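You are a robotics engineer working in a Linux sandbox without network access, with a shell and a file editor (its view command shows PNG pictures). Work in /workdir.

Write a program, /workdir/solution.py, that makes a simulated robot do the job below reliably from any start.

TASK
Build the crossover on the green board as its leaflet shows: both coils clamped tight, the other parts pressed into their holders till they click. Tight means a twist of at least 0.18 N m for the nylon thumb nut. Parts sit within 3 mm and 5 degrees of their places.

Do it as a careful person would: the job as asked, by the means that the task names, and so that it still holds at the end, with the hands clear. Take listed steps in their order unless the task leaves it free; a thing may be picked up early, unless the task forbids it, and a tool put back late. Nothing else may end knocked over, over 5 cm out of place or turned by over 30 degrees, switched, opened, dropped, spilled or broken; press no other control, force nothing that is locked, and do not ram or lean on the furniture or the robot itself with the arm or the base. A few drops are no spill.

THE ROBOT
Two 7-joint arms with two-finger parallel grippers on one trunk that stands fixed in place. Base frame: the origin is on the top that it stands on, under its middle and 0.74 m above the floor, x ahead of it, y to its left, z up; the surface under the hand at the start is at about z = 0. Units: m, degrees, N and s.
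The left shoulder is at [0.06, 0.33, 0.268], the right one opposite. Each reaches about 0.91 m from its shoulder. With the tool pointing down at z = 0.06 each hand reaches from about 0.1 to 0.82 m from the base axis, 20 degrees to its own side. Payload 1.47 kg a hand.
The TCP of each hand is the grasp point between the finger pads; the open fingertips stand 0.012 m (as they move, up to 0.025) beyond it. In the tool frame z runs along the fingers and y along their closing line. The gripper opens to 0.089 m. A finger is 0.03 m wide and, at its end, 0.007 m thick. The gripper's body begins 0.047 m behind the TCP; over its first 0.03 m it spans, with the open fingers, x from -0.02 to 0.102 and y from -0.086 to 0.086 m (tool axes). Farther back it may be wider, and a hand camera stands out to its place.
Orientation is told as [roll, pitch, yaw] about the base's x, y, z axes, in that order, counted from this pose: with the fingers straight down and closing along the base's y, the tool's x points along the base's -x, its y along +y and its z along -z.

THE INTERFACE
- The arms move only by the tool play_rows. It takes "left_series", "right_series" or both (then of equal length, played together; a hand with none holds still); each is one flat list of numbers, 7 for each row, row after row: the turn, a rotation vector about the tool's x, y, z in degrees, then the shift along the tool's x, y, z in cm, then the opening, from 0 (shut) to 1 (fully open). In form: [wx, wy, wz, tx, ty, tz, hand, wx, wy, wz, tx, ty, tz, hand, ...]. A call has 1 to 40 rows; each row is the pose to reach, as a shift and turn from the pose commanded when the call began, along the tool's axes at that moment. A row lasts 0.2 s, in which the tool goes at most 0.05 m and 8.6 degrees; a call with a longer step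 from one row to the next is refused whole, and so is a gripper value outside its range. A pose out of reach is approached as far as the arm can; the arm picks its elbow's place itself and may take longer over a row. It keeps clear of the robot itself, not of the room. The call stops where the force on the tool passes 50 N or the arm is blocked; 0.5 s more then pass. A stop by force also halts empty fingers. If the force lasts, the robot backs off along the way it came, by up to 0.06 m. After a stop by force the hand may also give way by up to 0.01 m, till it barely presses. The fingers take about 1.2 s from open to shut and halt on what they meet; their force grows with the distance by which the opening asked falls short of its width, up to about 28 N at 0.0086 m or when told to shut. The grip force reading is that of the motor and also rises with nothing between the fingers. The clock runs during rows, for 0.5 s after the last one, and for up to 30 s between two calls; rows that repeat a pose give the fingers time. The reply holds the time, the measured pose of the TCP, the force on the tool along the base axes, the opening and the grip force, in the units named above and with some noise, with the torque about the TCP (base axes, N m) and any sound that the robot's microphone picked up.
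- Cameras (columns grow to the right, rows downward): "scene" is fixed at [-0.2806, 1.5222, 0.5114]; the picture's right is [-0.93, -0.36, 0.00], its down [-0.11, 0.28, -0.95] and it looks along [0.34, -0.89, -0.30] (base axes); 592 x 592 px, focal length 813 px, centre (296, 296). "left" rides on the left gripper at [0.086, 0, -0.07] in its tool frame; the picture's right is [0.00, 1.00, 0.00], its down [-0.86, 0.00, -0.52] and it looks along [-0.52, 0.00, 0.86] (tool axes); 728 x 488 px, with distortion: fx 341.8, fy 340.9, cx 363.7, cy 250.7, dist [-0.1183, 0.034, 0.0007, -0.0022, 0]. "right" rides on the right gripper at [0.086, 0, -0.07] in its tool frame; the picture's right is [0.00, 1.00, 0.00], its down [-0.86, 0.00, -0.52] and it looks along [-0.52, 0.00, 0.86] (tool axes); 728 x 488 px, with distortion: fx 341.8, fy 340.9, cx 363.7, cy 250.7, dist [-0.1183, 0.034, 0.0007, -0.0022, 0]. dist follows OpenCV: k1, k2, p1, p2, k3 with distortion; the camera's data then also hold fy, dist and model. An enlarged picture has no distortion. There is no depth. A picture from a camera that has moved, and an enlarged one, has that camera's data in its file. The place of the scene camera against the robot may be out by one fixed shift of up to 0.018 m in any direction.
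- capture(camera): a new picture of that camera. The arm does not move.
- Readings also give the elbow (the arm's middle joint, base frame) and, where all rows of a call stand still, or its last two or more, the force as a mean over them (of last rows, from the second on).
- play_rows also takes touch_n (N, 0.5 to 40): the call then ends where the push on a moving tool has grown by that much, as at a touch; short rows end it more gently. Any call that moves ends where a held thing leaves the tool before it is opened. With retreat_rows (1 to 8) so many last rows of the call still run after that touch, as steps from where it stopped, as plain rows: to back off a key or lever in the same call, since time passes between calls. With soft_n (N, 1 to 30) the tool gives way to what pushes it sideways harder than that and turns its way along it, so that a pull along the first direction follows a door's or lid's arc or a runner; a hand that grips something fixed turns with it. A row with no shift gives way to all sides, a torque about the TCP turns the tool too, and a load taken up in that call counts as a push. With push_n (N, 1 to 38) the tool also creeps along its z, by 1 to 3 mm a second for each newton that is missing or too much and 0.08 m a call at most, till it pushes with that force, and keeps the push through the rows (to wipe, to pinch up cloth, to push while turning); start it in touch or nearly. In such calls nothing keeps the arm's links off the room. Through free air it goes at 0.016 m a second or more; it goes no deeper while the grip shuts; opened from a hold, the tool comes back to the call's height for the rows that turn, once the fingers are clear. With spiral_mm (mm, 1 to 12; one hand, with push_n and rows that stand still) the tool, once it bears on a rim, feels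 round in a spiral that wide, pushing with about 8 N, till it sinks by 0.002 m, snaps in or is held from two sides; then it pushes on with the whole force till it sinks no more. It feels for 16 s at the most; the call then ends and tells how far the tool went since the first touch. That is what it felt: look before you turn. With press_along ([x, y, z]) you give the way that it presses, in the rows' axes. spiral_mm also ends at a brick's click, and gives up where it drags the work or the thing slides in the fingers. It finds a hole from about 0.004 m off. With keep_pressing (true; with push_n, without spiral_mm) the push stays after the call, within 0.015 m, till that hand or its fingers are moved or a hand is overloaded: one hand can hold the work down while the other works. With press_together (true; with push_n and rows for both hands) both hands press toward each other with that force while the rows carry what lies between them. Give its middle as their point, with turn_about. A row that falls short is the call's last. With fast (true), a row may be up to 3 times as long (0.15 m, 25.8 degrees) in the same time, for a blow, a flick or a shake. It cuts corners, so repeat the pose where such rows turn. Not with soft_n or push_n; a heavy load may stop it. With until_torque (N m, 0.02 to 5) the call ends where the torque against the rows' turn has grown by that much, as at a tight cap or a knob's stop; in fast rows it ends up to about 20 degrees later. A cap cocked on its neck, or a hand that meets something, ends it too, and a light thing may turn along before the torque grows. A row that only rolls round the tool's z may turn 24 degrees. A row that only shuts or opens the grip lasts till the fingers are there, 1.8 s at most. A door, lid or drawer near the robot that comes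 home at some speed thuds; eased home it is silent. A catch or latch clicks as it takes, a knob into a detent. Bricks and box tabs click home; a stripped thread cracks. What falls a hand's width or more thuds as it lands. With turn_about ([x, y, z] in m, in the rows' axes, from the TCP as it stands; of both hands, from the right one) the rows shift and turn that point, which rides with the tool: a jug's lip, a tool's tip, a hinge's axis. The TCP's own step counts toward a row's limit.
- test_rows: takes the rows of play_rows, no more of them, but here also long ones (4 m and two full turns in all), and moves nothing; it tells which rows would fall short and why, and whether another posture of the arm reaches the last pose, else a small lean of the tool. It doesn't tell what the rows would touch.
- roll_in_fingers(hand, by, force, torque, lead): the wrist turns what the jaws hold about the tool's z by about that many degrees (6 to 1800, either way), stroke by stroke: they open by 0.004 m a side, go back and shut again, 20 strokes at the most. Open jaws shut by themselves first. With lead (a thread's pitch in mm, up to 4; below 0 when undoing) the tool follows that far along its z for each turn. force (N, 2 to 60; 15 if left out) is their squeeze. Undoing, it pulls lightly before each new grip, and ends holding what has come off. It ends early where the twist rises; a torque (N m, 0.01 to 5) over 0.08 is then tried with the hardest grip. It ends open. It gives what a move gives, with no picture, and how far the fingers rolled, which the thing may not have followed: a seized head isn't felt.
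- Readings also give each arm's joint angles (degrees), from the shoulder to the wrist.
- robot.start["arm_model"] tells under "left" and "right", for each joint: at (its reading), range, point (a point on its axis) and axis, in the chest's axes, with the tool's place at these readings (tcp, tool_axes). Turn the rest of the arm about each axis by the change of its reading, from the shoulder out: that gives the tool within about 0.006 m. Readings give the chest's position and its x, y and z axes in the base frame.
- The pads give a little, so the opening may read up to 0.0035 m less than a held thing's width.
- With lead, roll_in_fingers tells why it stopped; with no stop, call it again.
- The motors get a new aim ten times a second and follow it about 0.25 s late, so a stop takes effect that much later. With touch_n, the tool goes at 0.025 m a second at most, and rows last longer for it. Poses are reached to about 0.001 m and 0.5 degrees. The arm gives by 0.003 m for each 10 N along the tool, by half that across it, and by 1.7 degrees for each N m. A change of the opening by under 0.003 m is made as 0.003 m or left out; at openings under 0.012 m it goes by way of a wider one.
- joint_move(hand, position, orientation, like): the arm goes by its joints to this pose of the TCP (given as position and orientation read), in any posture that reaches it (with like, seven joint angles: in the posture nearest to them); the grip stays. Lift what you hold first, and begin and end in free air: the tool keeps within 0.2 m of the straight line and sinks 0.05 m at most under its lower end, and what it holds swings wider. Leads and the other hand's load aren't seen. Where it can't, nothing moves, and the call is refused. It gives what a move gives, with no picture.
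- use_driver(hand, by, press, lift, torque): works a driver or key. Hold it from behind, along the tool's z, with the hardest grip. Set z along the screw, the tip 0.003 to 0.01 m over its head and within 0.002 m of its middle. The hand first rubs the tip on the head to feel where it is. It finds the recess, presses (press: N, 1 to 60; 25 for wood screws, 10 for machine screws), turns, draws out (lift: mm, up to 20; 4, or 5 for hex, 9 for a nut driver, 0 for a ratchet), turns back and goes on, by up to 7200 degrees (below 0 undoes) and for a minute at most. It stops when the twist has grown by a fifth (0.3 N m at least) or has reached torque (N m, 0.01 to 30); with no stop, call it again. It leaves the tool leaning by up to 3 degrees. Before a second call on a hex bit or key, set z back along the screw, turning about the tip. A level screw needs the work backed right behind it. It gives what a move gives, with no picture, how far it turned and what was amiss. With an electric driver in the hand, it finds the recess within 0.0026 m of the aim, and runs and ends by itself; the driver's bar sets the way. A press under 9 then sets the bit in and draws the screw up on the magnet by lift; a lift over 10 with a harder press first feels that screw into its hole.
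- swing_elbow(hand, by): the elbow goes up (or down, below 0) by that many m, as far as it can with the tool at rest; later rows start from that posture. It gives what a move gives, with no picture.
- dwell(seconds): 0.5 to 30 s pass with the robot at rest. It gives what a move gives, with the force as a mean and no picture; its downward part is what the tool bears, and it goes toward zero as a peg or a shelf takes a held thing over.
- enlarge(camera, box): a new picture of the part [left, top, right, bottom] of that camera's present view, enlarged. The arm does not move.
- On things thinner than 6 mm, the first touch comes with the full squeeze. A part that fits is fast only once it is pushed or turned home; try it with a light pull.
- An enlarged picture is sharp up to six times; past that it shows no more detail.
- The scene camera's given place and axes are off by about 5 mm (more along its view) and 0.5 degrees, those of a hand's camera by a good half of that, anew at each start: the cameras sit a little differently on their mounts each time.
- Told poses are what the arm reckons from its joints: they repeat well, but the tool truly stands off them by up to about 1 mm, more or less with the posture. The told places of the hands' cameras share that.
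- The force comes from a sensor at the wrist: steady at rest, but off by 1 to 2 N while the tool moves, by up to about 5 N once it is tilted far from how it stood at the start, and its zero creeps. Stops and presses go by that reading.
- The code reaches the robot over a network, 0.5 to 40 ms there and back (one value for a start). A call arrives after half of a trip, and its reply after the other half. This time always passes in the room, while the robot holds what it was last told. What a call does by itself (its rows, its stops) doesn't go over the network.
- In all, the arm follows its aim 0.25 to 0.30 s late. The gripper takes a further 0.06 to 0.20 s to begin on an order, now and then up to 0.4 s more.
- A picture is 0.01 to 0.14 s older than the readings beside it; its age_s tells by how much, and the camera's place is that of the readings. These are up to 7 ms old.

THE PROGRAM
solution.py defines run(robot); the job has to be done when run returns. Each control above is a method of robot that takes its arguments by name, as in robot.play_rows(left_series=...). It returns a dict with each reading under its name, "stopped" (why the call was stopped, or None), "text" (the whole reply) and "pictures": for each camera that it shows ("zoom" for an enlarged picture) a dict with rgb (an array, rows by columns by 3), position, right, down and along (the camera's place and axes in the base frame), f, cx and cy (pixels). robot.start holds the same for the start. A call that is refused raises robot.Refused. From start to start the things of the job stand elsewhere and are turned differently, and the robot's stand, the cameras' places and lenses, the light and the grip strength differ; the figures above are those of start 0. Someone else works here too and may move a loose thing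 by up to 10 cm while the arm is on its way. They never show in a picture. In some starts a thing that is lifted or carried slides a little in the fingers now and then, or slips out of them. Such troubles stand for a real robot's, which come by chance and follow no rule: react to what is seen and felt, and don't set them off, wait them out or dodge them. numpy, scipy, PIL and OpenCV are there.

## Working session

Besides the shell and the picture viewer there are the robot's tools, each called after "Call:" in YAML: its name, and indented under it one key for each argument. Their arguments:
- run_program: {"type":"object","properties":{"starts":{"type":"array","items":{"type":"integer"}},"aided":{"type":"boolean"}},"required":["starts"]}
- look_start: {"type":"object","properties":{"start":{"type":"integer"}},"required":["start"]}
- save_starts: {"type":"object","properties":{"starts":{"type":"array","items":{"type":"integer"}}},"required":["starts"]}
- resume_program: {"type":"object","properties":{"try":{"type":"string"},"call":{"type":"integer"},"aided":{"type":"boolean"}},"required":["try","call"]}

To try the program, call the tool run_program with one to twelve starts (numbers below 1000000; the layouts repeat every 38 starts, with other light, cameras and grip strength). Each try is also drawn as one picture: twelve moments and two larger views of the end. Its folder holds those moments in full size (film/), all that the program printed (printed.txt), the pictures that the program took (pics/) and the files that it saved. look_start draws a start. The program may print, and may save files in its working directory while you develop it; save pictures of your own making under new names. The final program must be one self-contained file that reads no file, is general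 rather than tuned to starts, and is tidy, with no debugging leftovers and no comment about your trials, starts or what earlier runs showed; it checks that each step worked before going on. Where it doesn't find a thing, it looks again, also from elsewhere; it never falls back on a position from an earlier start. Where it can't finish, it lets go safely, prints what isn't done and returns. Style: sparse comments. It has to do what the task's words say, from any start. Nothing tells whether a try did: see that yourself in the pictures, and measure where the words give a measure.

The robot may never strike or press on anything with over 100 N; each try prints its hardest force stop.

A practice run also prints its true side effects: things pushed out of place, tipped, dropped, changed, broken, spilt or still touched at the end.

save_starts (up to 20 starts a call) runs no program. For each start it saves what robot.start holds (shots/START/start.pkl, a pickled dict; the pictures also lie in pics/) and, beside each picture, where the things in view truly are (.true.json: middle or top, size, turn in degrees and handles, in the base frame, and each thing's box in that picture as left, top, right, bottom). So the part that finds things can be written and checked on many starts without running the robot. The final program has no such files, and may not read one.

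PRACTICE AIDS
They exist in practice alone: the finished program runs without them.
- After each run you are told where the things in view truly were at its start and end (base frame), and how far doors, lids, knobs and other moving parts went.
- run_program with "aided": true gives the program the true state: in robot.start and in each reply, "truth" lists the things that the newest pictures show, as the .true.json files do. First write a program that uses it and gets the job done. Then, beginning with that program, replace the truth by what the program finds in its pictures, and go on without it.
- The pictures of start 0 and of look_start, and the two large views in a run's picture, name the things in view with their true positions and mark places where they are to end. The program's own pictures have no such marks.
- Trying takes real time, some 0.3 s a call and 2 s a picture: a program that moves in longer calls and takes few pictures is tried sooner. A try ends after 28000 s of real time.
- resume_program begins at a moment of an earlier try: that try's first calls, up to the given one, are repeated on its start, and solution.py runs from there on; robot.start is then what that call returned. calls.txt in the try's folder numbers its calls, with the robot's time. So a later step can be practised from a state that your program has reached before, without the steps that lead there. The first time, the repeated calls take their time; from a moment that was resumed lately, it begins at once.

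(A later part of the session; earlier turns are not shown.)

```bash
cd /workdir && cat src/a_head.py src/b_arm.py src/d_motion.py
```

```text
"""Builds the loudspeaker crossover in the order of its leaflet.

Coils and nuts are put on with one hand. The other parts lie on their backs, so one hand
picks each up and holds it upright for the other, which presses it into its holder.
"""
from collections import namedtuple
from dataclasses import dataclass
from functools import cached_property
from itertools import product

import cv2
import numpy as np
from scipy.ndimage import distance_transform_edt, map_coordinates
from scipy.sparse.csgraph import dijkstra

X, Y, Z = np.eye(3)
MM = 0.001
OPEN = 0.089

# A part's axes: x along its length, y out of its labelled face, z up as it stands on the board.
Kind = namedtuple('Kind', 'name shape size colour')
LARGE_COIL = Kind('large coil', 'disc', (0.058, 0.058, 0.028), 'coil')
SMALL_COIL = Kind('small coil', 'disc', (0.044, 0.044, 0.020), 'coil')
NUT = Kind('thumb nut', 'disc', (0.026, 0.026, 0.016), 'white')
WHITE_RESISTOR = Kind('white resistor', 'box', (0.060, 0.014, 0.019), 'white')
GREEN_RESISTOR = Kind('green resistor', 'box', (0.046, 0.012, 0.018), 'green')
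PLUG = Kind('plug', 'box', (0.026, 0.014, 0.022), 'orange')
RED_FILM = Kind('red capacitor', 'box', (0.042, 0.022, 0.032), 'red')
YELLOW_FILM = Kind('yellow capacitor', 'box', (0.032, 0.016, 0.026), 'yellow')
BLUE_CAN = Kind('blue capacitor', 'can', (0.030, 0.030, 0.046), 'blue')
BLACK_CAN = Kind('black capacitor', 'can', (0.022, 0.022, 0.036), 'black')

# Places on the board, from the middle of its top; x runs toward the row of the coils.
Step = namedtuple('Step', 'kind label place')
STEPS = [
    Step(LARGE_COIL, 'L1', (0.035, 0.080, 0)),
    Step(SMALL_COIL, 'L2', (0.042, -0.088, 0)),
    Step(NUT, 'L1', (0.035, 0.080, LARGE_COIL.size[2])),
    Step(NUT, 'L2', (0.042, -0.088, SMALL_COIL.size[2])),
    Step(WHITE_RESISTOR, 'R1', (-0.008, -0.008, 0)),
    Step(GREEN_RESISTOR, 'R2', (-0.052, -0.008, 0)),
    Step(PLUG, 'IN', (-0.064, 0.088, 0)),
    Step(PLUG, 'OUT', (-0.056, -0.088, 0)),
    Step(RED_FILM, 'C3', (-0.026, 0.078, 0)),
    Step(YELLOW_FILM, 'C4', (-0.012, -0.086, 0)),
    Step(BLUE_CAN, 'C1', (0.046, 0.012, 0)),
    Step(BLACK_CAN, 'C2', (0.046, -0.036, 0)),
]
BOARD_TOP = 0.021
BOARD_HALF = (0.079, 0.124)
STUD_OVER_COIL = 0.009
RIM_HEIGHT = {'box': 0.006, 'can': 0.008}
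RIM_WIDTH = {'box': 0.0035, 'can': 0.00405}
NUT_TORQUE = 0.25
LEAFLET_SIZE = (0.42, 0.297)
LEAFLET_LEAN = 26.5
SURVEY_FLOOR = 0.28
MOVES_PER_STEP = 24


class Trouble(Exception):
    """A step went wrong and may be tried again."""


class NoWay(Trouble):
    """An arm cannot get where it was sent."""


class Stuck(Exception):
    """The job cannot go on."""


@dataclass(eq=False)
class Thing:
    kind: Kind
    pose: np.ndarray
    seated: bool = False
    lost: bool = False
    surety: float = 0  # how strongly its marks have told which way round it is


# ---------------------------------------------------------------- geometry

def pose(rotation, position):
    matrix = np.eye(4)
    matrix[:3, :3], matrix[:3, 3] = rotation, position
    return matrix


def shift(vector):
    return pose(np.eye(3), vector)


def turn(degrees):
    return pose(cv2.Rodrigues(np.radians(np.asarray(degrees, float)))[0], 0)


def frame(x, z, position):
    return pose(np.column_stack([x, np.cross(z, x), z]), position)


def heading(degrees):
    return turn(degrees * Z)[:3, 0]


def downward(position, yaw):
    return frame(-heading(yaw), -Z, position)


def unit(vectors):
    return vectors / np.maximum(np.linalg.norm(vectors, axis=-1, keepdims=True), 1e-12)


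def onto(direction, other):
    return turn(unit(np.cross(direction, other)) * np.degrees(np.arccos(np.clip(direction @ other, -1, 1))))


def placed(matrix, points):
    return np.asarray(points) @ matrix[:3, :3].T + matrix[:3, 3]


def rotation_of(matrix):
    return np.degrees(cv2.Rodrigues(np.ascontiguousarray(matrix[:3, :3]))[0].ravel())


def from_angles(position, angles):
    roll, pitch, yaw = angles
    return shift(position) @ turn(yaw * Z) @ turn(pitch * Y) @ turn(roll * X) @ downward(0, 0)


def to_angles(tool):
    rest = tool @ downward(0, 0)
    yaw = np.degrees(np.arctan2(rest[1, 0], rest[0, 0]))
    rest = turn(-yaw * Z) @ rest
    roll, pitch = np.degrees(np.arctan2([-rest[1, 2], -rest[2, 0]], [rest[1, 1], rest[0, 0]]))
    return [float(roll), float(pitch), float(yaw)]


inverse = np.linalg.inv
Solid = namedtuple('Solid', 'pose half round')


def block(matrix, size, rounded=False):
    half = np.array(size) / 2
    return Solid(matrix, half, half[0] * rounded)


def solid_of(kind, matrix):
    return block(matrix, kind.size, kind.shape != 'box')


def distances(points, solids):
    """Distance of each point from each solid, zero inside."""
    frames = inverse([solid.pose for solid in solids]).astype(np.float32)
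    radius = np.float32([solid.round for solid in solids])
    core = np.float32([solid.half - (solid.round, solid.round, 0) for solid in solids])
    flat = np.float32(points).reshape(-1, 3)
    x, y, z = (np.maximum(np.abs(flat @ frames[:, i, :3].T + frames[:, i, 3]) - core[:, i], 0) ** 2 for i in range(3))
    return np.sqrt(np.maximum(np.sqrt(x + y) - radius, 0) ** 2 + z).reshape(*np.shape(points)[:-1], len(solids))


def ball_gaps(middles, radii, others, other_radii):
    """Least gap between two sets of balls, for each row of the first."""
    squares = (middles ** 2).sum(2)[..., None] + (others ** 2).sum(2)[:, None] - 2 * middles @ others.transpose(0, 2, 1)
    return ((np.sqrt(np.abs(squares)) - other_radii).min(2) - radii).min(1)


def reach_along(kind, matrix, direction):
    """How far a part extends from its middle in a direction."""
    local = np.abs(direction @ matrix[:3, :3]) * kind.size / 2
    return local.sum() if kind.shape == 'box' else np.hypot(*local[:2]) + local[2]


def grip_width(kind, hold):
    return 2 * reach_along(kind, np.eye(4), hold[:3, 1])


# ---------------------------------------------------------------- the robot

FINGER_HALF = 0.015
CAMERA_MOUNT = pose(np.column_stack([Y, unit(np.array([-0.857, 0, -0.515])), unit(np.array([-0.515, 0, 0.857]))]),
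                    (0.086, 0, -0.07))
TRUNK = [
    block(shift((0, 0, 0.025)), (0.102, 0.102, 0.05), True),
    block(shift((0, 0, 0.07)), (0.08, 0.08, 0.04), True),
    block(shift((-0.024, 0, 0.098)), (0.205, 0.068, 0.036)),
    block(shift((-0.01, 0, 0.1)) @ turn(-13 * Y) @ shift(0.4 * Z), (0.056, 0.056, 0.8), True),
]


def fingertip(width):
    """How far the fingertips stand beyond the TCP at this opening."""
    return np.sqrt(0.055 ** 2 - (width / 2 - 0.0085) ** 2) - 0.0295


def hand_balls(width):
    """Balls (x, y, z, radius) in the tool's frame that cover the hand."""
    tip, side = fingertip(width), width / 2
    half = [(x, side + 0.0035, tip - back, 0.0035)
            for x in (-0.0115, -0.004, 0.004, 0.0115) for back in (0.0035, 0.011)]
    half += [(x, side + 0.007, tip - back, 0.008) for x in (-0.008, 0.008) for back in (0.024, 0.037)]
    half += [(0, side + 0.013, tip - 0.05, 0.015), (0, side + 0.021, -0.048, 0.019), (0, side + 0.021, -0.068, 0.021),
             (0, 0.025, -0.095, 0.04), (0, 0.012, -0.13, 0.044), (0.086, 0.011, -0.068, 0.022)]
    middle = [(0.075, 0, -0.1, 0.02), (0.055, 0, -0.13, 0.02), (0, 0, -0.17, 0.045), (0, 0, -0.22, 0.047),
              (0, 0, -0.26, 0.05)]
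    return np.vstack([half, np.multiply(half, (1, -1, 1, 1)), middle])


class Arm:
    LINK_RADII = np.array([0.06, 0.06, 0.06, 0.058, 0.056, 0.056, 0.054, 0.056, 0.056, 0.052, 0.04, 0.046, 0.052])
    UPPER_ARM, WRIST = 5, 10
    SEEDS = np.radians([(0, 0, swivel, 120, *wrist, 0) for swivel in (0, 25, -25, 55, -55)
                        for wrist in ((0, 55), (160 * np.sign(-swivel or 1), -35))])

    def __init__(self, name, start):
        model, chest = start['arm_model'][name], np.array(start['chest position'])
        self.name = name
        self.axes = unit(np.array(model['axis']))
        self.points = np.array(model['point']) + chest
        self.at = np.radians(model['at'])
        self.low, self.high = np.radians(model['range']).T
        u, _, v = np.linalg.svd(np.transpose(model['tool_axes']))
        self.tool_at = pose(u @ v, np.array(model['tcp']) + chest)
        self.cross = np.cross(np.eye(3), self.axes[:, None])
        self.base = self.points[0] * (1, 1, 0)
        self.side = np.sign(self.base[1])
        self.pedestal = [block(shift(self.base + 0.006 * Z), (0.128, 0.128, 0.012), True),
                         block(shift(self.base + 0.12 * Z), (0.135, 0.135, 0.24), True),
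                         block(shift(self.base + (-0.065, 0, 0.03)), (0.06, 0.07, 0.06))]
        self.mount = CAMERA_MOUNT
        self.load = self.hold = None
        self.read(start)
        self.aim, self.opening = self.tool, min(self.width, OPEN)
        self.rest_pose = downward((0.24, 0.54 * self.side, 0.4), 170 * self.side)
        self.rest = self.postures(self.rest_pose[None])[0][0]

    def read(self, reply):
        self.tool = from_angles(reply[self.name + '_position'], reply[self.name + '_orientation'])
        self.joints = np.radians(reply[self.name + '_joint angles'])
        self.width = reply[self.name + '_grip_width']
        self.force = np.array(reply[self.name + '_contact_force'])

    def forward(self, joints):
        angles = (joints - self.at)[..., None, None]
        turns = np.eye(3) + np.sin(angles) * self.cross + (1 - np.cos(angles)) * (self.cross @ self.cross)
        chain = np.tile(np.eye(4), (len(joints), 1, 1))
        axes, points = np.empty((2, len(joints), 7, 3))
        for i in range(7):
            axes[:, i] = chain[:, :3, :3] @ self.axes[i]
            points[:, i] = chain[:, :3, :3] @ self.points[i] + chain[:, :3, 3]
            chain[:, :3, :3] = chain[:, :3, :3] @ turns[:, i]
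            chain[:, :3, 3] = points[:, i] - chain[:, :3, :3] @ self.points[i]
        return chain @ self.tool_at, axes, points

    @staticmethod
    def least_motion(columns, error):
        error = error * 0.1 / np.maximum(np.linalg.norm(error, axis=1, keepdims=True), 0.1)
        normal = columns.transpose(0, 2, 1) @ columns + 2e-4 * np.eye(6)
        return (columns @ np.linalg.solve(normal, error[..., None]))[..., 0]

    def follow(self, goals, joints, rounds=6):
        """Postures that rows lead to from these, and whether they reach the goals."""
        for _ in range(rounds):
            tools, axes, points = self.forward(joints)
            twist = np.cross(tools[:, :3, :3], goals[:, :3, :3], axis=1).sum(2)
            error = np.hstack([goals[:, :3, 3] - tools[:, :3, 3], 0.1 * twist])
            columns = np.dstack([np.cross(axes, tools[:, None, :3, 3] - points), 0.2 * axes])
            joints = joints + self.least_motion(columns, error)
        return joints, (np.linalg.norm(error, axis=1) < MM) & self.in_range(joints)

    def in_range(self, joints):
        return ((joints > self.low + 0.04) & (joints < self.high - 0.04)).all(-1)

    @staticmethod
    def awkwardness(joints):
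        """Grows with a swivelled elbow, a rolled forearm, a stretched arm and a wrist near its singularity."""
        return (0.6 * np.abs(joints[:, 2]) + 0.4 * np.abs(joints[:, 4]) + 2 * np.maximum(0.9 - joints[:, 3], 0)
                + 4 * np.maximum(0.35 - np.abs(np.sin(joints[:, 5])), 0))

    def postures(self, goals):
        """All postures found for the goals, and the goal that each belongs to."""
        lines, line_of = np.unique(goals[:, :3, 2:].round(5) + 0.0, axis=0, return_inverse=True)
        seeds = len(self.SEEDS)
        lines, joints = np.repeat(lines, seeds, 0), np.tile(self.SEEDS, (len(lines), 1))
        wrist = lines[..., 1] - 0.25 * lines[..., 0] - self.base
        joints[:, 0] = np.arctan2(wrist[:, 1], wrist[:, 0]) * self.axes[0, 2] - joints[:, 2]
        for _ in range(20):
            tools, axes, points = self.forward(joints)
            pointing = tools[:, None, :3, 2]
            error = np.hstack([lines[..., 1] - tools[:, :3, 3], 0.2 * (lines[..., 0] - pointing[:, 0])])
            columns = np.dstack([np.cross(axes, tools[:, None, :3, 3] - points), 0.2 * np.cross(axes, pointing)])
            columns[:, 2] = 0
            joints = joints + self.least_motion(columns, error)
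        index = np.repeat(np.arange(len(goals)), seeds)
        rows = line_of.ravel()[index] * seeds + np.tile(np.arange(seeds), len(goals))
        have, want, joints = tools[rows, :3, 0], goals[index, :3, 0], joints[rows]
        joints[:, 6] += np.arctan2((np.cross(have, want) * axes[rows, 6]).sum(1), (have * want).sum(1))
        joints = (joints + np.pi) % (2 * np.pi) - np.pi
        found = (np.linalg.norm(error[rows], axis=1) < 0.5 * MM) & self.in_range(joints)
        return joints[found], index[found]

    def balls(self, joints, width):
        """Middles and radii of balls that cover the links (first) and the hand."""
        tools, axes, points = self.forward(joints)
        shoulder, elbow, wrist = points[:, 1], points[:, 3], points[:, 5]
        bend = wrist + axes[:, 4] * ((elbow - wrist) * axes[:, 4]).sum(1, keepdims=True) * 0.72
        upper, fore, outer = points[:, 2] - shoulder, wrist - bend, self.side * axes
        links = [shoulder, shoulder - 0.075 * outer[:, 1], shoulder + 0.27 * upper - 0.055 * outer[:, 1],
                 shoulder + 0.5 * upper - 0.01 * outer[:, 1], shoulder + 0.75 * upper, elbow, elbow + 0.07 * outer[:, 3],
                 (elbow + bend) / 2 + 0.05 * outer[:, 3], bend, bend + 0.33 * fore,
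                 bend + 0.68 * fore + 0.055 * outer[:, 5], wrist + 0.055 * outer[:, 5], wrist]
        hand = hand_balls(width)
        if self.load:
            hand = np.vstack([hand, [*inverse(self.hold)[:3, 3], np.linalg.norm(self.load.kind.size) / 2]])
        middles = hand[:, :3] @ tools[:, :3, :3].transpose(0, 2, 1) + tools[:, None, :3, 3]
        return np.hstack([np.stack(links, 1), middles]), np.r_[self.LINK_RADII, hand[:, 3]]


# ---------------------------------------------------------------- moving without collisions

Way = namedtuple('Way', 'cost arm joints hover goal')
HOVER = 0.085
LEAST_GAP = 0.0015
TRANSIT_GAPS = (0.02, 0.02, 0.014, 0.009)
JOINT_SWEEP = (0.7, 0.7, 0.4, 0.5, 0.3, 0.3, 0.12)


def board_solids(board):
    studs = [block(board @ shift(place), (0.006, 0.006, 2 * (kind.size[2] + STUD_OVER_COIL)), True)
             for kind, _, place in STEPS if kind in (LARGE_COIL, SMALL_COIL)]
    return [block(board @ shift(-BOARD_TOP / 2 * Z), (0.201, 0.291, BOARD_TOP))] + rims(board) + studs


def leaflet_solids(foot):
    """The leaflet, its stand, the table under it and the wall behind it."""
    return [block(foot @ turn(LEAFLET_LEAN * Y) @ shift((0.003, 0, 0.149)), (0.016, 0.43, 0.31)),
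            block(foot @ shift((0.14, 0, 0.08)), (0.12, 0.42, 0.16)),
            block(foot @ shift(0.1 * X), (0.2, 0.42, 0)),
            block(shift(foot[:3, 3] + (0.42, 0, 0.5)), (0.4, 3, 1))]


class Mover:
    def __init__(self, robot):
        self.robot = robot
        self.arms = [Arm(name, robot.start) for name in ('left', 'right')]
        self.things, self.scenery, self.barred = [], [], []
        self.board = self.clutter = None
        self.floor, self.clicked = SURVEY_FLOOR, False
        self.random = np.random.default_rng(0)

    def other(self, arm):
        return self.arms[arm is self.arms[0]]

    def solids(self, skip=None):
        solids = TRUNK + self.arms[0].pedestal + self.arms[1].pedestal + self.scenery + self.part_solids(skip)
        return solids + (board_solids(self.board) if self.board is not None else [])

    def part_solids(self, skip=None):
        away = [skip] + [arm.load for arm in self.arms]
        return [solid_of(thing.kind, thing.pose) for thing in self.things if thing not in away and not thing.lost]

    def room(self, points, skip=None):
        """Distance of each point from the nearest thing."""
        lowest = points[..., 2].min(initial=1) - 0.09
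        solids = [solid for solid in self.solids(skip) if solid.pose[2, 3] + np.linalg.norm(solid.half) > lowest]
        room = distances(points, solids).min(-1)
        return np.minimum(room, self.clutter.gaps(points)) if self.clutter else room

    def gaps(self, arm, joints, width, skip=None, neighbour=None):
        """Least distance of the arm from anything around it, and from the table."""
        middles, radii = arm.balls(joints, width)
        upper, wrist, other = arm.UPPER_ARM, arm.WRIST, self.other(arm)
        others, other_radii = neighbour or other.balls(other.rest[None], OPEN)
        big, others_big = radii > 0.004, other_radii > 0.004
        other_radii = other_radii + np.where(other_radii > 0.044, 0.03, 0.01)
        gaps = [(self.room(middles[:, upper:], skip) - radii[upper:]).min(1),
                ball_gaps(middles[:, wrist:], radii[wrist:], middles[:, :upper], radii[:upper] + 0.016),
                ball_gaps(middles[:, big], radii[big], others[:, others_big], other_radii[others_big])]
        return np.min(gaps, 0), (middles[..., 2] - radii)[:, wrist:].min(1) - self.floor

    def hand_gaps(self, goals, width, skip):
        hand = hand_balls(width)
        middles = hand[:, :3] @ goals[:, :3, :3].transpose(0, 2, 1) + goals[:, None, :3, 3]
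        return (self.room(middles, skip) - hand[:, 3]).min(1)

    def ways(self, arm, goals, width, back=HOVER, skip=None, neighbour=None, straight=False):
        """For each goal, the best way to come to it from a hover pose; None where there is none."""
        goals, ways = np.array(goals), [None] * len(goals)
        away = unit((0 if straight else Z) - goals[:, :3, 2]) * back
        allowed = self.hand_gaps(goals, width, skip) > LEAST_GAP
        for barred in [goal for owner, goal in self.barred if owner is arm]:
            allowed &= np.abs((goals - barred) * (1, 1, 1, 60)).max((1, 2)) > 0.2
        if not allowed.any():
            return ways
        joints, index = arm.postures(goals[allowed])
        index, cost = np.flatnonzero(allowed)[index], arm.awkwardness(joints)
        load, arm.load = arm.load, None
        for part in (0, 0.15, 0.4, 0.65, 1) if back else (1,):
            if not len(index):
                break
            stops = goals[index]
            stops[:, :3, 3] += away[index] * part
            joints, reached = arm.follow(stops, joints, 4 if part else 1)
            gap, height = self.gaps(arm, joints, width, skip or load, neighbour)
            cost += 20 * np.maximum(0.012 - gap, 0)
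            keep = reached & (gap > LEAST_GAP) & (height > 0.5 * MM)
            for k in np.flatnonzero(keep & (part > 0.5)):
                i, total = index[k], cost[k] + 0.15 * np.abs(joints[k] - arm.joints).max() + 3 * (1 - part)
                if not ways[i] or total < ways[i].cost:
                    ways[i] = Way(total, arm, joints[k], stops[k], goals[i])
            joints, index, cost = joints[keep], index[keep], cost[keep]
        arm.load = load
        return ways

    def best_way(self, *arguments, **options):
        return min(filter(None, self.ways(*arguments, **options)), key=lambda way: way.cost, default=None)

    def passable(self, arm, start, end, neighbour, margin):
        sweep = (np.abs(end - start) * JOINT_SWEEP).max()
        parts = np.linspace(0, 1, int(sweep / margin) + 3)
        gap = np.minimum(*self.gaps(arm, start + parts[:, None] * (end - start), arm.width, neighbour=neighbour))
        near_ends = np.minimum(gap[0] + 5 * margin * sweep * parts, gap[-1] + 5 * margin * sweep * (1 - parts)) - 3 * MM
        return (gap >= np.minimum(near_ends, margin)).all()

    def waypoints(self, arm, start, end, neighbour, margin):
        """Clear postures over both ends and between them."""
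        ends = np.repeat([start, end], 16, 0)
        lifted = arm.forward(ends)[0]
        lifted[:, :3, 3] += self.random.uniform((-0.06, -0.06, 0.02), (0.06, 0.06, 0.18), (len(ends), 3))
        along, raised, astray = self.random.random((3, 240, 1))
        vias = start + np.clip(1.6 * along - 0.3, 0, 1) * (end - start)
        vias[:, 1:6] += raised * (arm.rest - vias)[:, 1:6] * np.sin(np.pi * along)
        vias = np.vstack([arm.rest, arm.follow(lifted, ends)[0], vias + self.random.normal(0, 0.5, vias.shape) * astray])
        gap = np.minimum(*self.gaps(arm, vias, arm.width, None, neighbour))
        return vias[arm.in_range(vias) & (gap > 1.3 * margin) & (np.abs(np.sin(vias[:, 5])) > 0.2)][:110]

    def route(self, arm, end, margin, direct):
        """Postures that lead to the given one along clear, straight lines of the joints."""
        other = self.other(arm)
        neighbour = other.balls(other.joints[None], other.width)
        if direct and self.passable(arm, arm.joints, end, neighbour, margin):
            return [end]
        nodes = np.vstack([arm.joints, end, self.waypoints(arm, arm.joints, end, neighbour, margin)])
        lengths = np.linalg.norm((nodes - nodes[:, None]) * JOINT_SWEEP, axis=2) + 0.25
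        lengths[0, 1] = lengths[1, 0] = 0
        clear = set()
        for _ in range(900):
            onward, path = dijkstra(lengths, indices=1, return_predecessors=True)[1], [0]
            if onward[0] < 0:
                break
            while path[-1] != 1:
                path.append(onward[path[-1]])
            for a, b in sorted(set(zip(path, path[1:])) - clear, key=min):
                if not self.passable(arm, nodes[a], nodes[b], neighbour, margin):
                    lengths[a, b] = lengths[b, a] = 0
                    lengths[[a, b]] += 0.03 * (lengths[[a, b]] > 0)
                    break
                clear.add((a, b))
            else:
                return [*nodes[path[1:-1]], end]
        raise NoWay(f'no clear route for the {arm.name} arm')

    def call(self, control, **arguments):
        try:
            reply = getattr(self.robot, control)(**arguments)
        except self.robot.Refused as refusal:
            raise NoWay(f'{control} was refused: {refusal}') from None
        for arm in self.arms:
            arm.read(reply)
        self.clicked |= 'snap' in reply['text']
        return reply

    def check_load(self, arm):
        if arm.load and arm.width < min(arm.load.kind.size) / 2:
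            thing, arm.load = arm.load, None
            thing.pose, thing.lost, thing.surety = arm.tool @ inverse(arm.hold), True, 0
            raise Trouble(f'the {thing.kind.name} slipped out of the {arm.name} hand')

    def travel(self, arm, joints, goal):
        for attempt, margin in enumerate(TRANSIT_GAPS):
            try:
                for via in self.route(arm, joints, margin, direct=not attempt):
                    self.swing(arm, via, goal if via is joints else None)
                return
            except NoWay:
                if attempt == len(TRANSIT_GAPS) - 1:
                    raise

    def swing(self, arm, joints, goal=None):
        """One line of the joints, taken in halves where it strays far or the robot will not take it whole."""
        tools = arm.forward(np.linspace(arm.joints, joints, 20))[0]
        tool, places = tools[-1] if goal is None else goal, tools[:, :3, 3]
        line = np.linspace(places[0], places[-1], 20)
        try:
            if np.linalg.norm(places - line, axis=1).max() > 0.17 or places[:, 2].min() < line[:, 2].min() - 0.04:
                raise NoWay('the hand would stray from its line')
            reply = self.call('joint_move', hand=arm.name, position=tool[:3, 3].tolist(),
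                              orientation=to_angles(tool), like=np.degrees(joints).tolist())
        except NoWay:
            whole = np.abs(joints - arm.joints).max()
            if whole < 0.35:
                raise
            self.swing(arm, (arm.joints + joints) / 2)
            if np.abs(joints - arm.joints).max() > 0.8 * whole:
                raise
            return self.swing(arm, joints, goal)
        arm.aim = arm.tool if reply['stopped'] else tool
        if reply['stopped']:
            self.grip(arm, arm.opening)
            raise Trouble(f'the {arm.name} arm was stopped: {reply["stopped"]}')
        self.check_load(arm)

    def park(self, arm):
        if np.abs(arm.joints - arm.rest).max() > 0.15:
            self.travel(arm, arm.rest, arm.rest_pose)

    def hover(self, way):
        if not self.other(way.arm).load:
            self.park(self.other(way.arm))
        try:
            self.travel(way.arm, way.joints, way.hover)
        except NoWay:
            self.barred.append((way.arm, way.goal))
            raise

    def rows(self, arm, goal, step, pause=0):
        change = inverse(arm.aim) @ goal
        spin, way = rotation_of(change), change[:3, 3]
        count = int(np.clip(np.ceil(max(np.linalg.norm(way) / step, np.linalg.norm(spin) / 8)), 1, 40 - pause))
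        parts = np.minimum(np.arange(1, count + pause + 1) / count, 1)
        return {arm.name + '_series': [float(value) for part in parts
                                       for value in (*spin * part, *way * 100 * part, arm.opening / OPEN)]}

    def reaches(self, arm, goal):
        return 'short' not in self.robot.test_rows(**self.rows(arm, goal, 0.02))['text']

    def move(self, arm, goal, step=0.04, pause=0, **feel):
        reply = self.call('play_rows', **self.rows(arm, goal, step, pause), **feel)
        arm.aim = arm.tool if reply['stopped'] or 'push_n' in feel else goal
        self.check_load(arm)
        return reply

    def press(self, arm, force, pause=5, **feel):
        """Presses down, leaning toward the arm's base against the way in which the arm gives."""
        way = unit(0.2 * unit((arm.base - arm.aim[:3, 3]) * (1, 1, 0)) * ('spiral_mm' not in feel) - Z)
        return self.move(arm, arm.aim, pause=pause, push_n=force, press_along=(way @ arm.aim[:3, :3]).tolist(), **feel)

    def move_freely(self, arm, goal):
        reply = self.move(arm, goal)
        if reply['stopped'] or np.linalg.norm((arm.tool - goal)[:3, 3]) > 4 * MM:
            if arm.load:
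                self.grip(arm, arm.opening)
            raise Trouble(f'the {arm.name} hand fell short: {reply["stopped"]}')

    def grip(self, arm, opening):
        arm.opening = min(opening, OPEN)
        self.move(arm, arm.aim)
```

```bash
cd /workdir && cat src/e_plan.py src/f_watch.py
```

```text
# ---------------------------------------------------------------- choosing grasps

Pick = namedtuple('Pick', 'way hold')
PLAY = 0.014
TABLE_GAP = 0.0015
EXCHANGE_GAP = 0.003
EXCHANGE_PLACES = [(0.28, 0, 0.21), (0.24, 0, 0.25), (0.3, 0, 0.34)]


def seat_pose(board, step):
    return board @ frame(Y, Z, np.add(step.place, step.kind.size[2] / 2 * Z))


def spins(kind):
    """Turns about its own axis that leave a part as it is."""
    return [turn(yaw * Z) for yaw in (range(0, 360, 20) if kind.shape != 'box' else [0])]


def nearest_alike(kind, matrix, other):
    """Of the poses in which a part looks the same, the one that is nearest to another."""
    if kind.shape == 'box':
        return matrix
    axis = matrix[:3, 2] * (np.sign(matrix[:3, 2] @ other[:3, 2]) if kind.shape == 'disc' else 1)
    if axis @ other[:3, 2] < 0:
        return matrix
    return pose((onto(other[:3, 2], axis) @ other)[:3, :3], matrix[:3, 3])


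def top_holds(kind, lean, height=0.0):
    """Holds from above for seating a part, with the fingertips at least this far over its foot."""
    least = {'disc': 0.002 if kind is NUT else 0.005, 'box': 0.009, 'can': 0.016}[kind.shape]
    tips = max(least, height) - kind.size[2] / 2 + FINGER_HALF * np.sin(np.radians(lean))
    return [frame(side * X, -Z, tips * Z) @ turn(angle * Y) @ shift(-fingertip(kind.size[1]) * Z)
            for side in ((1, -1) if kind.shape == 'box' else (1,)) for angle in {lean, -lean}]


def is_long(kind):
    """Whether a finger of one hand fits between the other's fingers on the part's ends."""
    return kind.size[0] > 2 * FINGER_HALF + 0.01


def side_hold(kind, face):
    """Hold on the ends of a lying part that leaves its top free for the other hand."""
    length, depth, height = kind.size
    covered = height / 2 + 0.008 if is_long(kind) else height / 2 + (0.003 if kind.shape == 'can' else -0.002)
    tcp = face * (fingertip(length) + TABLE_GAP - depth / 2) * Y + (covered - height / 2 - FINGER_HALF) * Z
    return frame(-Z, -face * Y, tcp)


def held_from_above(kind, hold):
    """Whether a part can be seated as it is held, without the fingers meeting the rim."""
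    tips = placed(hold, [(side * FINGER_HALF, 0, fingertip(kind.size[1])) for side in (1, -1)])[:, 2] + kind.size[2] / 2
    return (hold[2, 2] < (-0.998 if kind is NUT else -0.96) and abs(hold[1, 1]) > 0.95 and abs(hold[0, 3]) < 0.01
            and tips.min() > RIM_HEIGHT.get(kind.shape, -0.001) + 0.001 and tips.mean() < kind.size[2] - 0.005)


def plain_hold(kind, hold):
    """The same hold on a round part, told so that it closes along y from above and along x from the side."""
    if kind.shape == 'disc' and hold[2, 2] > 0:
        hold = turn(180 * X) @ hold
    if kind.shape == 'box' or abs(hold[2, 1]) > 0.5:
        return hold
    closing = np.degrees(np.arctan2(hold[1, 1], hold[0, 1]))
    wanted = -90 if hold[2, 2] < -0.9 else 180 * round(closing / 180)
    return turn((wanted - closing) * Z) @ hold


def squared(kind, matrix, closing, width):
    """A part's pose once the fingers have shut on it to this width; None if the width does not fit it."""
    if abs(2 * reach_along(kind, matrix, closing) - width - MM) < 3.5 * MM:
        return matrix
    for axis in np.argsort(-np.abs(closing @ matrix[:3, :3]))[:2]:
        along = matrix[:3, axis] * np.sign(closing @ matrix[:3, axis])
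        if abs(kind.size[axis] - width - MM) < 3.5 * MM and along @ closing > 0.5:
            return pose((onto(along, closing) @ matrix)[:3, :3], matrix[:3, 3])
    return None


def settled(kind, matrix, floor):
    """A pose laid flat on the face that is nearest to facing down."""
    up = np.argmax(np.abs(matrix[2, :3]))
    if kind.shape != 'box':
        axis = matrix[:3, 2] * (np.sign(matrix[2, 2]) if kind.shape == 'disc' and up == 2 else 1)
        level = unit(axis * (1, 1, 0))
        flat = frame(X, Z * np.sign(axis[2]), 0) if up == 2 else frame(np.cross(Z, level), level, 0)
    else:
        rising = matrix[:3, up] * np.sign(matrix[2, up])
        flat = onto(rising, Z) @ matrix
    return pose(flat[:3, :3], (*matrix[:2, 3], floor + reach_along(kind, flat, Z)))


def taker_holds(kind, hold, lean):
    """Holds from above that keep clear of the fingers that have the part now."""
    if abs(hold[0, 1]) < 0.95 or hold[2, 0] > -0.9 or kind.shape == 'disc':
        return []
    tip = fingertip(kind.size[0])
    edge = placed(hold, [(-FINGER_HALF, 0, tip), (-FINGER_HALF, 0, tip - kind.size[1] - 0.015)])
    height = 0 if is_long(kind) else edge[:, 2].max() + kind.size[2] / 2 + EXCHANGE_GAP
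    holds = top_holds(kind, lean, height) if height < kind.size[2] - 0.007 else []
    return holds + [turn(180 * Z) @ hold for hold in holds if kind.shape == 'can']


def loose_grasp(thing, yaw, tilt, offset):
    """A tool pose that closes on a part in a level direction, tilted about it and set off to the side."""
    closing = heading(yaw)
    across = np.cross(Z, closing)
    tool = frame(across, -Z, 0) @ turn(tilt * Y)
    lean = np.sign(tilt) or 1
    corner = (-lean * FINGER_HALF, 0, fingertip(2 * reach_along(thing.kind, thing.pose, closing)))
    foot = thing.pose[:3, 3] + (TABLE_GAP - reach_along(thing.kind, thing.pose, Z)) * Z
    return shift(foot + across * (offset - lean * FINGER_HALF * (1 - abs(tilt) / 45)) - placed(tool, corner)) @ tool


def loose_grasps(thing):
    """Grasps that only serve to move a part, the plainest first, each with how poor it is."""
    level = next(axis for axis in thing.pose[:3, :3].T if abs(axis[2]) < 0.6)
    square = np.degrees(np.arctan2(level[1], level[0]))
    stands_round = thing.kind.shape != 'box' and abs(thing.pose[2, 2]) > 0.8
    rated = []
    for yaw, tilt, offset in product(range(0, 360, 10), (0, 15, -15, 30, -28, 45, 62), (0, 0.005, -0.005, 0.009, -0.009)):
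        skew = 0 if stands_round else abs((yaw + 45) % 90 - 45)
        if not (skew and tilt and offset):
            rated.append((skew / 12 + abs(tilt) / 25 + abs(offset) * 120, loose_grasp(thing, square + yaw, tilt, offset)))
    return sorted(rated, key=lambda pair: pair[0])


def resting_poses(kind, hold):
    """Ways to lay a held part on the table from which it can be taken on to its place."""
    poses = [turn(angle * X) for angle in ((0, 180) if kind.shape == 'disc' else (90, -90, 0))]
    return [rest for rest in poses if abs((rest @ hold)[2, 1]) < 0.3 and (rest @ hold)[2, 2] < -0.35]


class Planner(Mover):
    lean = 0

    def seating(self, arm, hold, step):
        seat = seat_pose(self.board, step)
        goals = [seat @ spin @ hold for spin in spins(step.kind)]
        return self.best_way(arm, goals, step.kind.size[1] + 0.008, straight=True)

    def seaters(self, step):
        """The holds with which each arm can seat the step's part, and how awkward that is."""
        for self.lean in (0, 13):
            ways = [(self.seating(arm, hold, step), hold) for arm in self.arms for hold in top_holds(step.kind, self.lean)]
            seaters = [Pick(way, hold) for way, hold in ways if way]
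            if seaters:
                return seaters
        raise Stuck(f'neither hand reaches {step.label}')

    def onward_picks(self, thing, poses, seaters):
        """For each pose of a part, the best pick that needs no stop on the table afterwards."""
        kind, best = thing.kind, [None] * len(poses)
        upright = poses[0][2, 2] > 0.98
        face = np.sign(poses[0][2, 1])
        if upright:
            options = [(way.arm, way.cost, spin, hold) for way, hold in seaters for spin in spins(kind)]
        elif abs(poses[0][2, 1]) > 0.98 and kind.shape != 'disc':
            options = [(self.other(way.arm), way.cost, np.eye(4), side_hold(kind, face)) for way, _ in seaters]
        else:
            return best
        for arm in self.arms:
            mine = [(i, *option[1:]) for i in range(len(poses)) for option in options if option[0] is arm]
            if not mine:
                continue
            goals = [poses[i] @ spin @ hold for i, _, spin, hold in mine]
            ways = self.ways(arm, goals, kind.size[upright * 1] + PLAY, skip=thing)
            for way, (i, later, _, hold) in zip(ways, mine):
                if way and (best[i] is None or way.cost + later < best[i].way.cost):
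                    best[i] = Pick(way._replace(cost=way.cost + later), hold)
        return best

    def laying(self, arm, thing, hold, seaters):
        """A way to lay a held part on the table so that it can be taken on from there."""
        kind, width = thing.kind, grip_width(thing.kind, hold)
        hand = hand_balls(width)[:16]
        for spot, rest in product(self.free_spots(thing), resting_poses(kind, hold)):
            tool = rest @ hold
            height = max(reach_along(kind, rest, Z), TABLE_GAP - (placed(tool, hand[:, :3])[:, 2] - hand[:, 3]).min())
            turns = [shift(spot) @ turn(yaw * Z) for yaw in range(0, 360, 30)]
            ways = self.ways(arm, [turned @ shift(height * Z) @ tool for turned in turns], width + PLAY, skip=thing)
            lying = shift(reach_along(kind, rest, Z) * Z) @ (np.eye(4) if kind.shape == 'disc' else rest)
            pairs = [(way, turned @ lying) for way, turned in zip(ways, turns) if way]
            if kind.shape == 'disc':
                pairs = sorted(pairs, key=lambda pair: pair[0].cost)[:1]
            if pairs and not seaters:
                return pairs[0][0]
            picks = self.onward_picks(thing, [lies for _, lies in pairs], seaters) if pairs else []
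            rated = [(way.cost + pick.way.cost, way) for (way, _), pick in zip(pairs, picks) if pick]
            if rated:
                return min(rated, key=lambda pair: pair[0])[1]
        return None

    def free_spots(self, thing):
        spots = self.clutter.cells[self.clutter.bare][::3]
        spots = spots[(spots[:, 0] > 0.11) & (np.linalg.norm(spots - self.board[:3, 3], axis=1) < 0.42)]
        room = self.room(spots, thing) - np.linalg.norm(thing.kind.size) / 2
        awkward = sum(np.maximum(np.abs(np.linalg.norm(spots - arm.base, axis=1) - 0.45) - 0.17, 0) for arm in self.arms)
        merit = np.minimum(room, 0.05) - 0.3 * awkward
        chosen = []
        for i in np.argsort(-merit):
            if room[i] > 0.015 and all(np.linalg.norm(spots[i] - spot) > 0.07 for spot in chosen):
                chosen.append(spots[i])
        return chosen[:8]

    def relay_pick(self, thing, seaters):
        """A pick after which the part can be laid down where it is easier to take."""
        picks, tried = [], 0
        for poor, grasp in loose_grasps(thing) + [(np.inf, None)]:
            while picks and picks[0].way.cost < poor + 0.8:
                pick, tried = picks.pop(0), tried + 1
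                if self.laying(pick.way.arm, thing, pick.hold, seaters):
                    return pick
            if grasp is None or tried > 15:
                return None
            hold = plain_hold(thing.kind, inverse(thing.pose) @ grasp)
            if not resting_poses(thing.kind, hold):
                continue
            width = grip_width(thing.kind, hold) + PLAY
            ways = [self.ways(arm, [grasp], width, skip=thing)[0] for arm in self.arms if width < OPEN]
            picks += [Pick(way._replace(cost=way.cost + poor), hold) for way in ways if way]
            picks.sort(key=lambda pick: pick.way.cost)

    def regrasp(self, thing, planned, hold):
        """The planned grasp on the part as it is seen now; None if it lies otherwise than thought."""
        goal = nearest_alike(thing.kind, thing.pose, planned @ inverse(hold)) @ hold
        change = inverse(planned) @ goal
        return goal if np.linalg.norm(change[:3, 3]) < 0.02 and np.linalg.norm(rotation_of(change)) < 20 else None

    def can_descend(self, arm, goal, thing):
        joints, reached = arm.follow(goal[None], arm.joints[None], 10)
        gap, height = self.gaps(arm, joints, arm.opening, thing)
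        return reached[0] and gap[0] > 0 and height[0] > 0 and self.reaches(arm, goal)

    def exchange(self, giver, holds):
        """Ways for both arms to meet with the part upright between them."""
        taker, kind = self.other(giver), giver.load.kind
        for place in EXCHANGE_PLACES:
            parts = [shift(place) @ turn(yaw * Z) for yaw in range(0, 360, 15)]
            parts = [part for part in parts if (part @ giver.hold)[1, 2] * giver.side < -0.6]
            offers = self.ways(giver, [part @ giver.hold for part in parts], giver.width + PLAY, 0.06, straight=True)
            offers = [(way, part) for way, part in zip(offers, parts) if way]
            for offer, part in sorted(offers, key=lambda pair: pair[0].cost)[:3]:
                joints = giver.follow(offer.goal[None], offer.joints[None])[0]
                middles, radii = giver.balls(joints, giver.width)
                far = np.linalg.norm(middles[0] - place, axis=1) > 0.13
                for hold in holds:
                    back = kind.size[2] / 2 - hold[2, 3] + fingertip(kind.size[1]) + 0.03
                    take = self.ways(taker, [part @ hold], kind.size[1] + PLAY, back,
                                     neighbour=(middles[:, far], radii[far]), straight=True)[0]
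                    if take:
                        return offer._replace(joints=joints[0], hover=offer.goal), Pick(take, hold)
        raise Trouble('the hands find no place to meet')


# ---------------------------------------------------------------- keeping track of things

Find = namedtuple('Find', 'merit kind pose views')
SURVEY_HEIGHT = 0.36
# Where the left hand looks from, as x, y and yaw; the right hand's are their mirror images.
OUTLOOKS = [(0.3, 0.2, 0), (0.28, 0.3, -90), (0.44, 0.25, 180), (0.22, 0.1, 180), (0.44, 0.58, 180), (0.2, 0.6, 180),
            (0.28, 0.45, 90)]
LIKELY, SURE = 0.42, 0.58


def apart(matrix, other):
    return np.linalg.norm((matrix - other)[:3, 3])


def rests_alike(matrix, other):
    return apart(matrix, other) < 0.012 and np.abs(matrix[2, :3]) @ np.abs(other[2, :3]) > 0.9


def same_way_round(kind, matrix, other):
    return max((matrix @ flip for flip in alike(kind)), key=lambda flipped: (flipped * other)[:3, 1:3].sum(0) @ (0.1, 1))


class Watcher(Planner):
    def look(self, arm):
        return View(self.robot.capture(camera=arm.name)['pictures'][arm.name], arm, self.arms)

    def look_from(self, goals, arms):
        """A view from one of these tool poses, the earlier the better; none if they are all out of reach."""
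        ways = [(way.cost + 0.15 * rank, way) for arm in arms for rank, way in enumerate(self.ways(arm, goals, OPEN, 0)) if way]
        for _, way in sorted(ways, key=lambda pair: pair[0])[:3]:
            try:
                self.hover(way)
            except NoWay:
                continue
            if way.arm.opening < OPEN - 3 * MM:
                self.grip(way.arm, OPEN)
            return [self.look(way.arm)]
        return []

    def look_round(self, swing=0):
        return [view for arm in self.arms for x, y, yaw in OUTLOOKS for view in self.look_from(
            [downward((x, y * arm.side, SURVEY_HEIGHT), (yaw + swing + more) * arm.side) for more in (0, 15, -15)], [arm])]

    def survey(self):
        """Finds the board, the leaflet, the parts and whatever else stands on the table."""
        for arm in self.arms:
            self.move(arm, shift((SURVEY_HEIGHT - arm.tool[2, 3]) * Z) @ arm.aim)
        views = []
        for swing in (0, 40):
            views += self.look_round(swing)
            for arm in self.arms:
                arm.table_chroma = table_chroma([view for view in views if view.arm is arm])
            self.board = find_board(views)
            if self.board is not None:
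                break
        else:
            raise Stuck('the board is not to be seen')
        foot = find_leaflet(views, self.board)
        self.scenery = [] if foot is None else leaflet_solids(foot)
        self.clutter, self.floor = Clutter(views, board_solids(self.board)[:1]), 0
        self.clutter.clear(self.solids())
        arms = sorted(self.arms, key=lambda arm: arm.side * self.board[1, 3])
        close = [view for arm in arms for yaw in (90, 180, -90) for view in self.look_at_board(arm, yaw)]
        close += [view for view in views if np.linalg.norm(view.eye - self.board[:3, 3]) < 0.6]
        for arm, swing in zip(arms[::-1], (0.5, 0)):
            mine = [view for view in close if view.arm is arm]
            if mine:
                self.board = calibrate(arm, mine, self.board, self.scenery[:2], swing)
        self.things = [Thing(step.kind, self.board, lost=True) for step in STEPS]
        self.place_lost(views, LIKELY)

    def look_at_board(self, arm, yaw):
        inward = unit((arm.base - self.board[:3, 3]) * (1, 1, 0))
        offsets = (0, 0.04, 0.08, -0.04, 0.12, -0.08, 0.16)
        return self.look_from([downward(self.board[:3, 3] + inward * offset + 0.16 * Z, yaw) for offset in offsets], [arm])

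    def is_vacant(self, matrix, skip):
        """Whether a part may have its middle here."""
        solids = TRUNK + self.arms[0].pedestal + self.arms[1].pedestal + board_solids(self.board)[:1] + self.part_solids(skip)
        return (distances(matrix[:3, 3], solids + self.scenery[:2]).min() > 3 * MM
                and matrix[0, 3] > -0.15 and apart(matrix, self.board) < 0.7)

    def spot(self, views, kind, skip=None):
        """Parts of a kind that the views seem to show, apart from those that are known."""
        hiding = board_solids(self.board)[:1] + self.scenery[:2]
        poses = []
        for _, matrix in sorted((guess for view in views for guess in guesses(view, kind, hiding)), key=lambda guess: guess[0]):
            if self.is_vacant(matrix, skip) and not any(rests_alike(matrix, other) for other in poses):
                poses.append(matrix)
        return [find for matrix in poses for find in self.examine(views, kind, matrix)]

    def examine(self, views, kind, matrix):
        views = sorted((view for view in views if shows(view, kind, matrix, self.scenery[:2])),
                       key=lambda view: np.linalg.norm(view.eye - matrix[:3, 3]))[:4]
        if not views:
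            return []
        matrix, quality, colour, table = fit_resting(views, kind, matrix)
        return [Find((quality + 0.2 * colour * (kind.colour != 'coil')) * min(0.5 + 2 * table, 1), kind, matrix, views)]

    def accept(self, thing, find):
        stayed = not thing.lost and rests_alike(find.pose, thing.pose)
        matrix = same_way_round(thing.kind, find.pose, thing.pose) if stayed else find.pose
        thing.pose, thing.surety = directed(find.views, thing.kind, matrix, min(thing.surety, 6) * stayed)
        thing.lost = False
        self.clutter.clear([solid_of(thing.kind, thing.pose)])

    def place_lost(self, views, least):
        kinds = dict.fromkeys(thing.kind for thing in self.things if thing.lost)
        for find in sorted((find for kind in kinds for find in self.spot(views, kind)), key=lambda find: -find.merit):
            thing = next((thing for thing in self.things if thing.lost and thing.kind is find.kind), None)
            if thing and find.merit > least and self.is_vacant(find.pose, thing):
                self.accept(thing, find)

    def search(self, thing):
        """Looks for a lost part, first where it was last and then all round."""
        views = []
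        for yaw in (180, 90, -90, 0):
            inward = unit((0.3, 0, 0) - thing.pose[:3, 3] * (1, 1, 0))
            goals = [downward(thing.pose[:3, 3] * (1, 1, 0) + inward * offset + height * Z, yaw + swing)
                     for height, offset in ((0.2, 0), (0.25, 0.06), (0.32, 0.14)) for swing in (0, 30, -30)]
            views += self.look_from(goals, self.arms)
            self.place_lost(views, SURE if len(views) < 3 else LIKELY)
            if not thing.lost:
                return
        self.place_lost(views + self.look_round(20), LIKELY)

    def candidates(self, kind):
        for thing in self.things:
            if thing.kind is kind and thing.lost:
                self.search(thing)
        things = [thing for thing in self.things if thing.kind is kind and not thing.seated and not thing.lost]
        if not things:
            raise Stuck(f'the {kind.name} is not to be seen')
        return things

    def sight(self, arm, thing):
        """Finds a part anew from the hand that hovers over it."""
        views = [self.look(arm)]
        finds = self.examine(views, thing.kind, thing.pose) + self.spot(views, thing.kind, thing)
        find = max(finds, key=lambda find: find.merit - 0.05 * (not rests_alike(find.pose, thing.pose)), default=None)
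        if not find or find.merit < LIKELY:
            thing.lost = True
            raise Trouble(f'the {thing.kind.name} is no longer where it was')
        self.accept(thing, find)

    def see_held(self, view, arm):
        """The pose of the part that an arm holds."""
        kind, matrix = arm.load.kind, arm.tool @ inverse(arm.hold)
        fitted, quality = fit_held(view, kind, matrix, arm.tool)
        return fitted if quality > 0.2 else matrix

    def check_way_round(self, views, arm, matrix):
        thing = arm.load
        thing.pose, thing.surety = directed(views, thing.kind, matrix, min(thing.surety, 8))
        arm.hold = plain_hold(thing.kind, inverse(thing.pose) @ arm.tool)
        if not np.allclose(thing.pose, matrix):
            raise Trouble(f'the {thing.kind.name} is the other way round')

    def inspect(self, arm, over_board=False):
        """Finds how a part sits in the hand, and where the board under it is."""
        view = self.look(arm)
        matrix = self.see_held(view, arm)
        arm.hold = plain_hold(arm.load.kind, inverse(matrix) @ arm.tool)
        if over_board:
            hiding = self.part_solids() + [solid_of(arm.load.kind, matrix)]
            board, quality = fit_board([view], self.board, on_table(0.0015, 0.3), hiding)
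            if quality > 0.35:
                self.board = board

    def inspect_offer(self, giver, taker):
        """Finds the part between the hands from both their cameras."""
        views = [self.look(giver), self.look(taker)]
        matrix = self.see_held(views[0], giver)
        giver.hold = inverse(matrix) @ giver.tool
        middle = nearest_on_ray(views[1].eye, self.see_held(views[1], giver)[:3, 3], views[0].eye, matrix[:3, 3])
        self.check_way_round(views[:1 + (giver.load.kind.shape == 'can')], giver, pose(matrix[:3, :3], middle))
        return giver.tool @ inverse(giver.hold)
```

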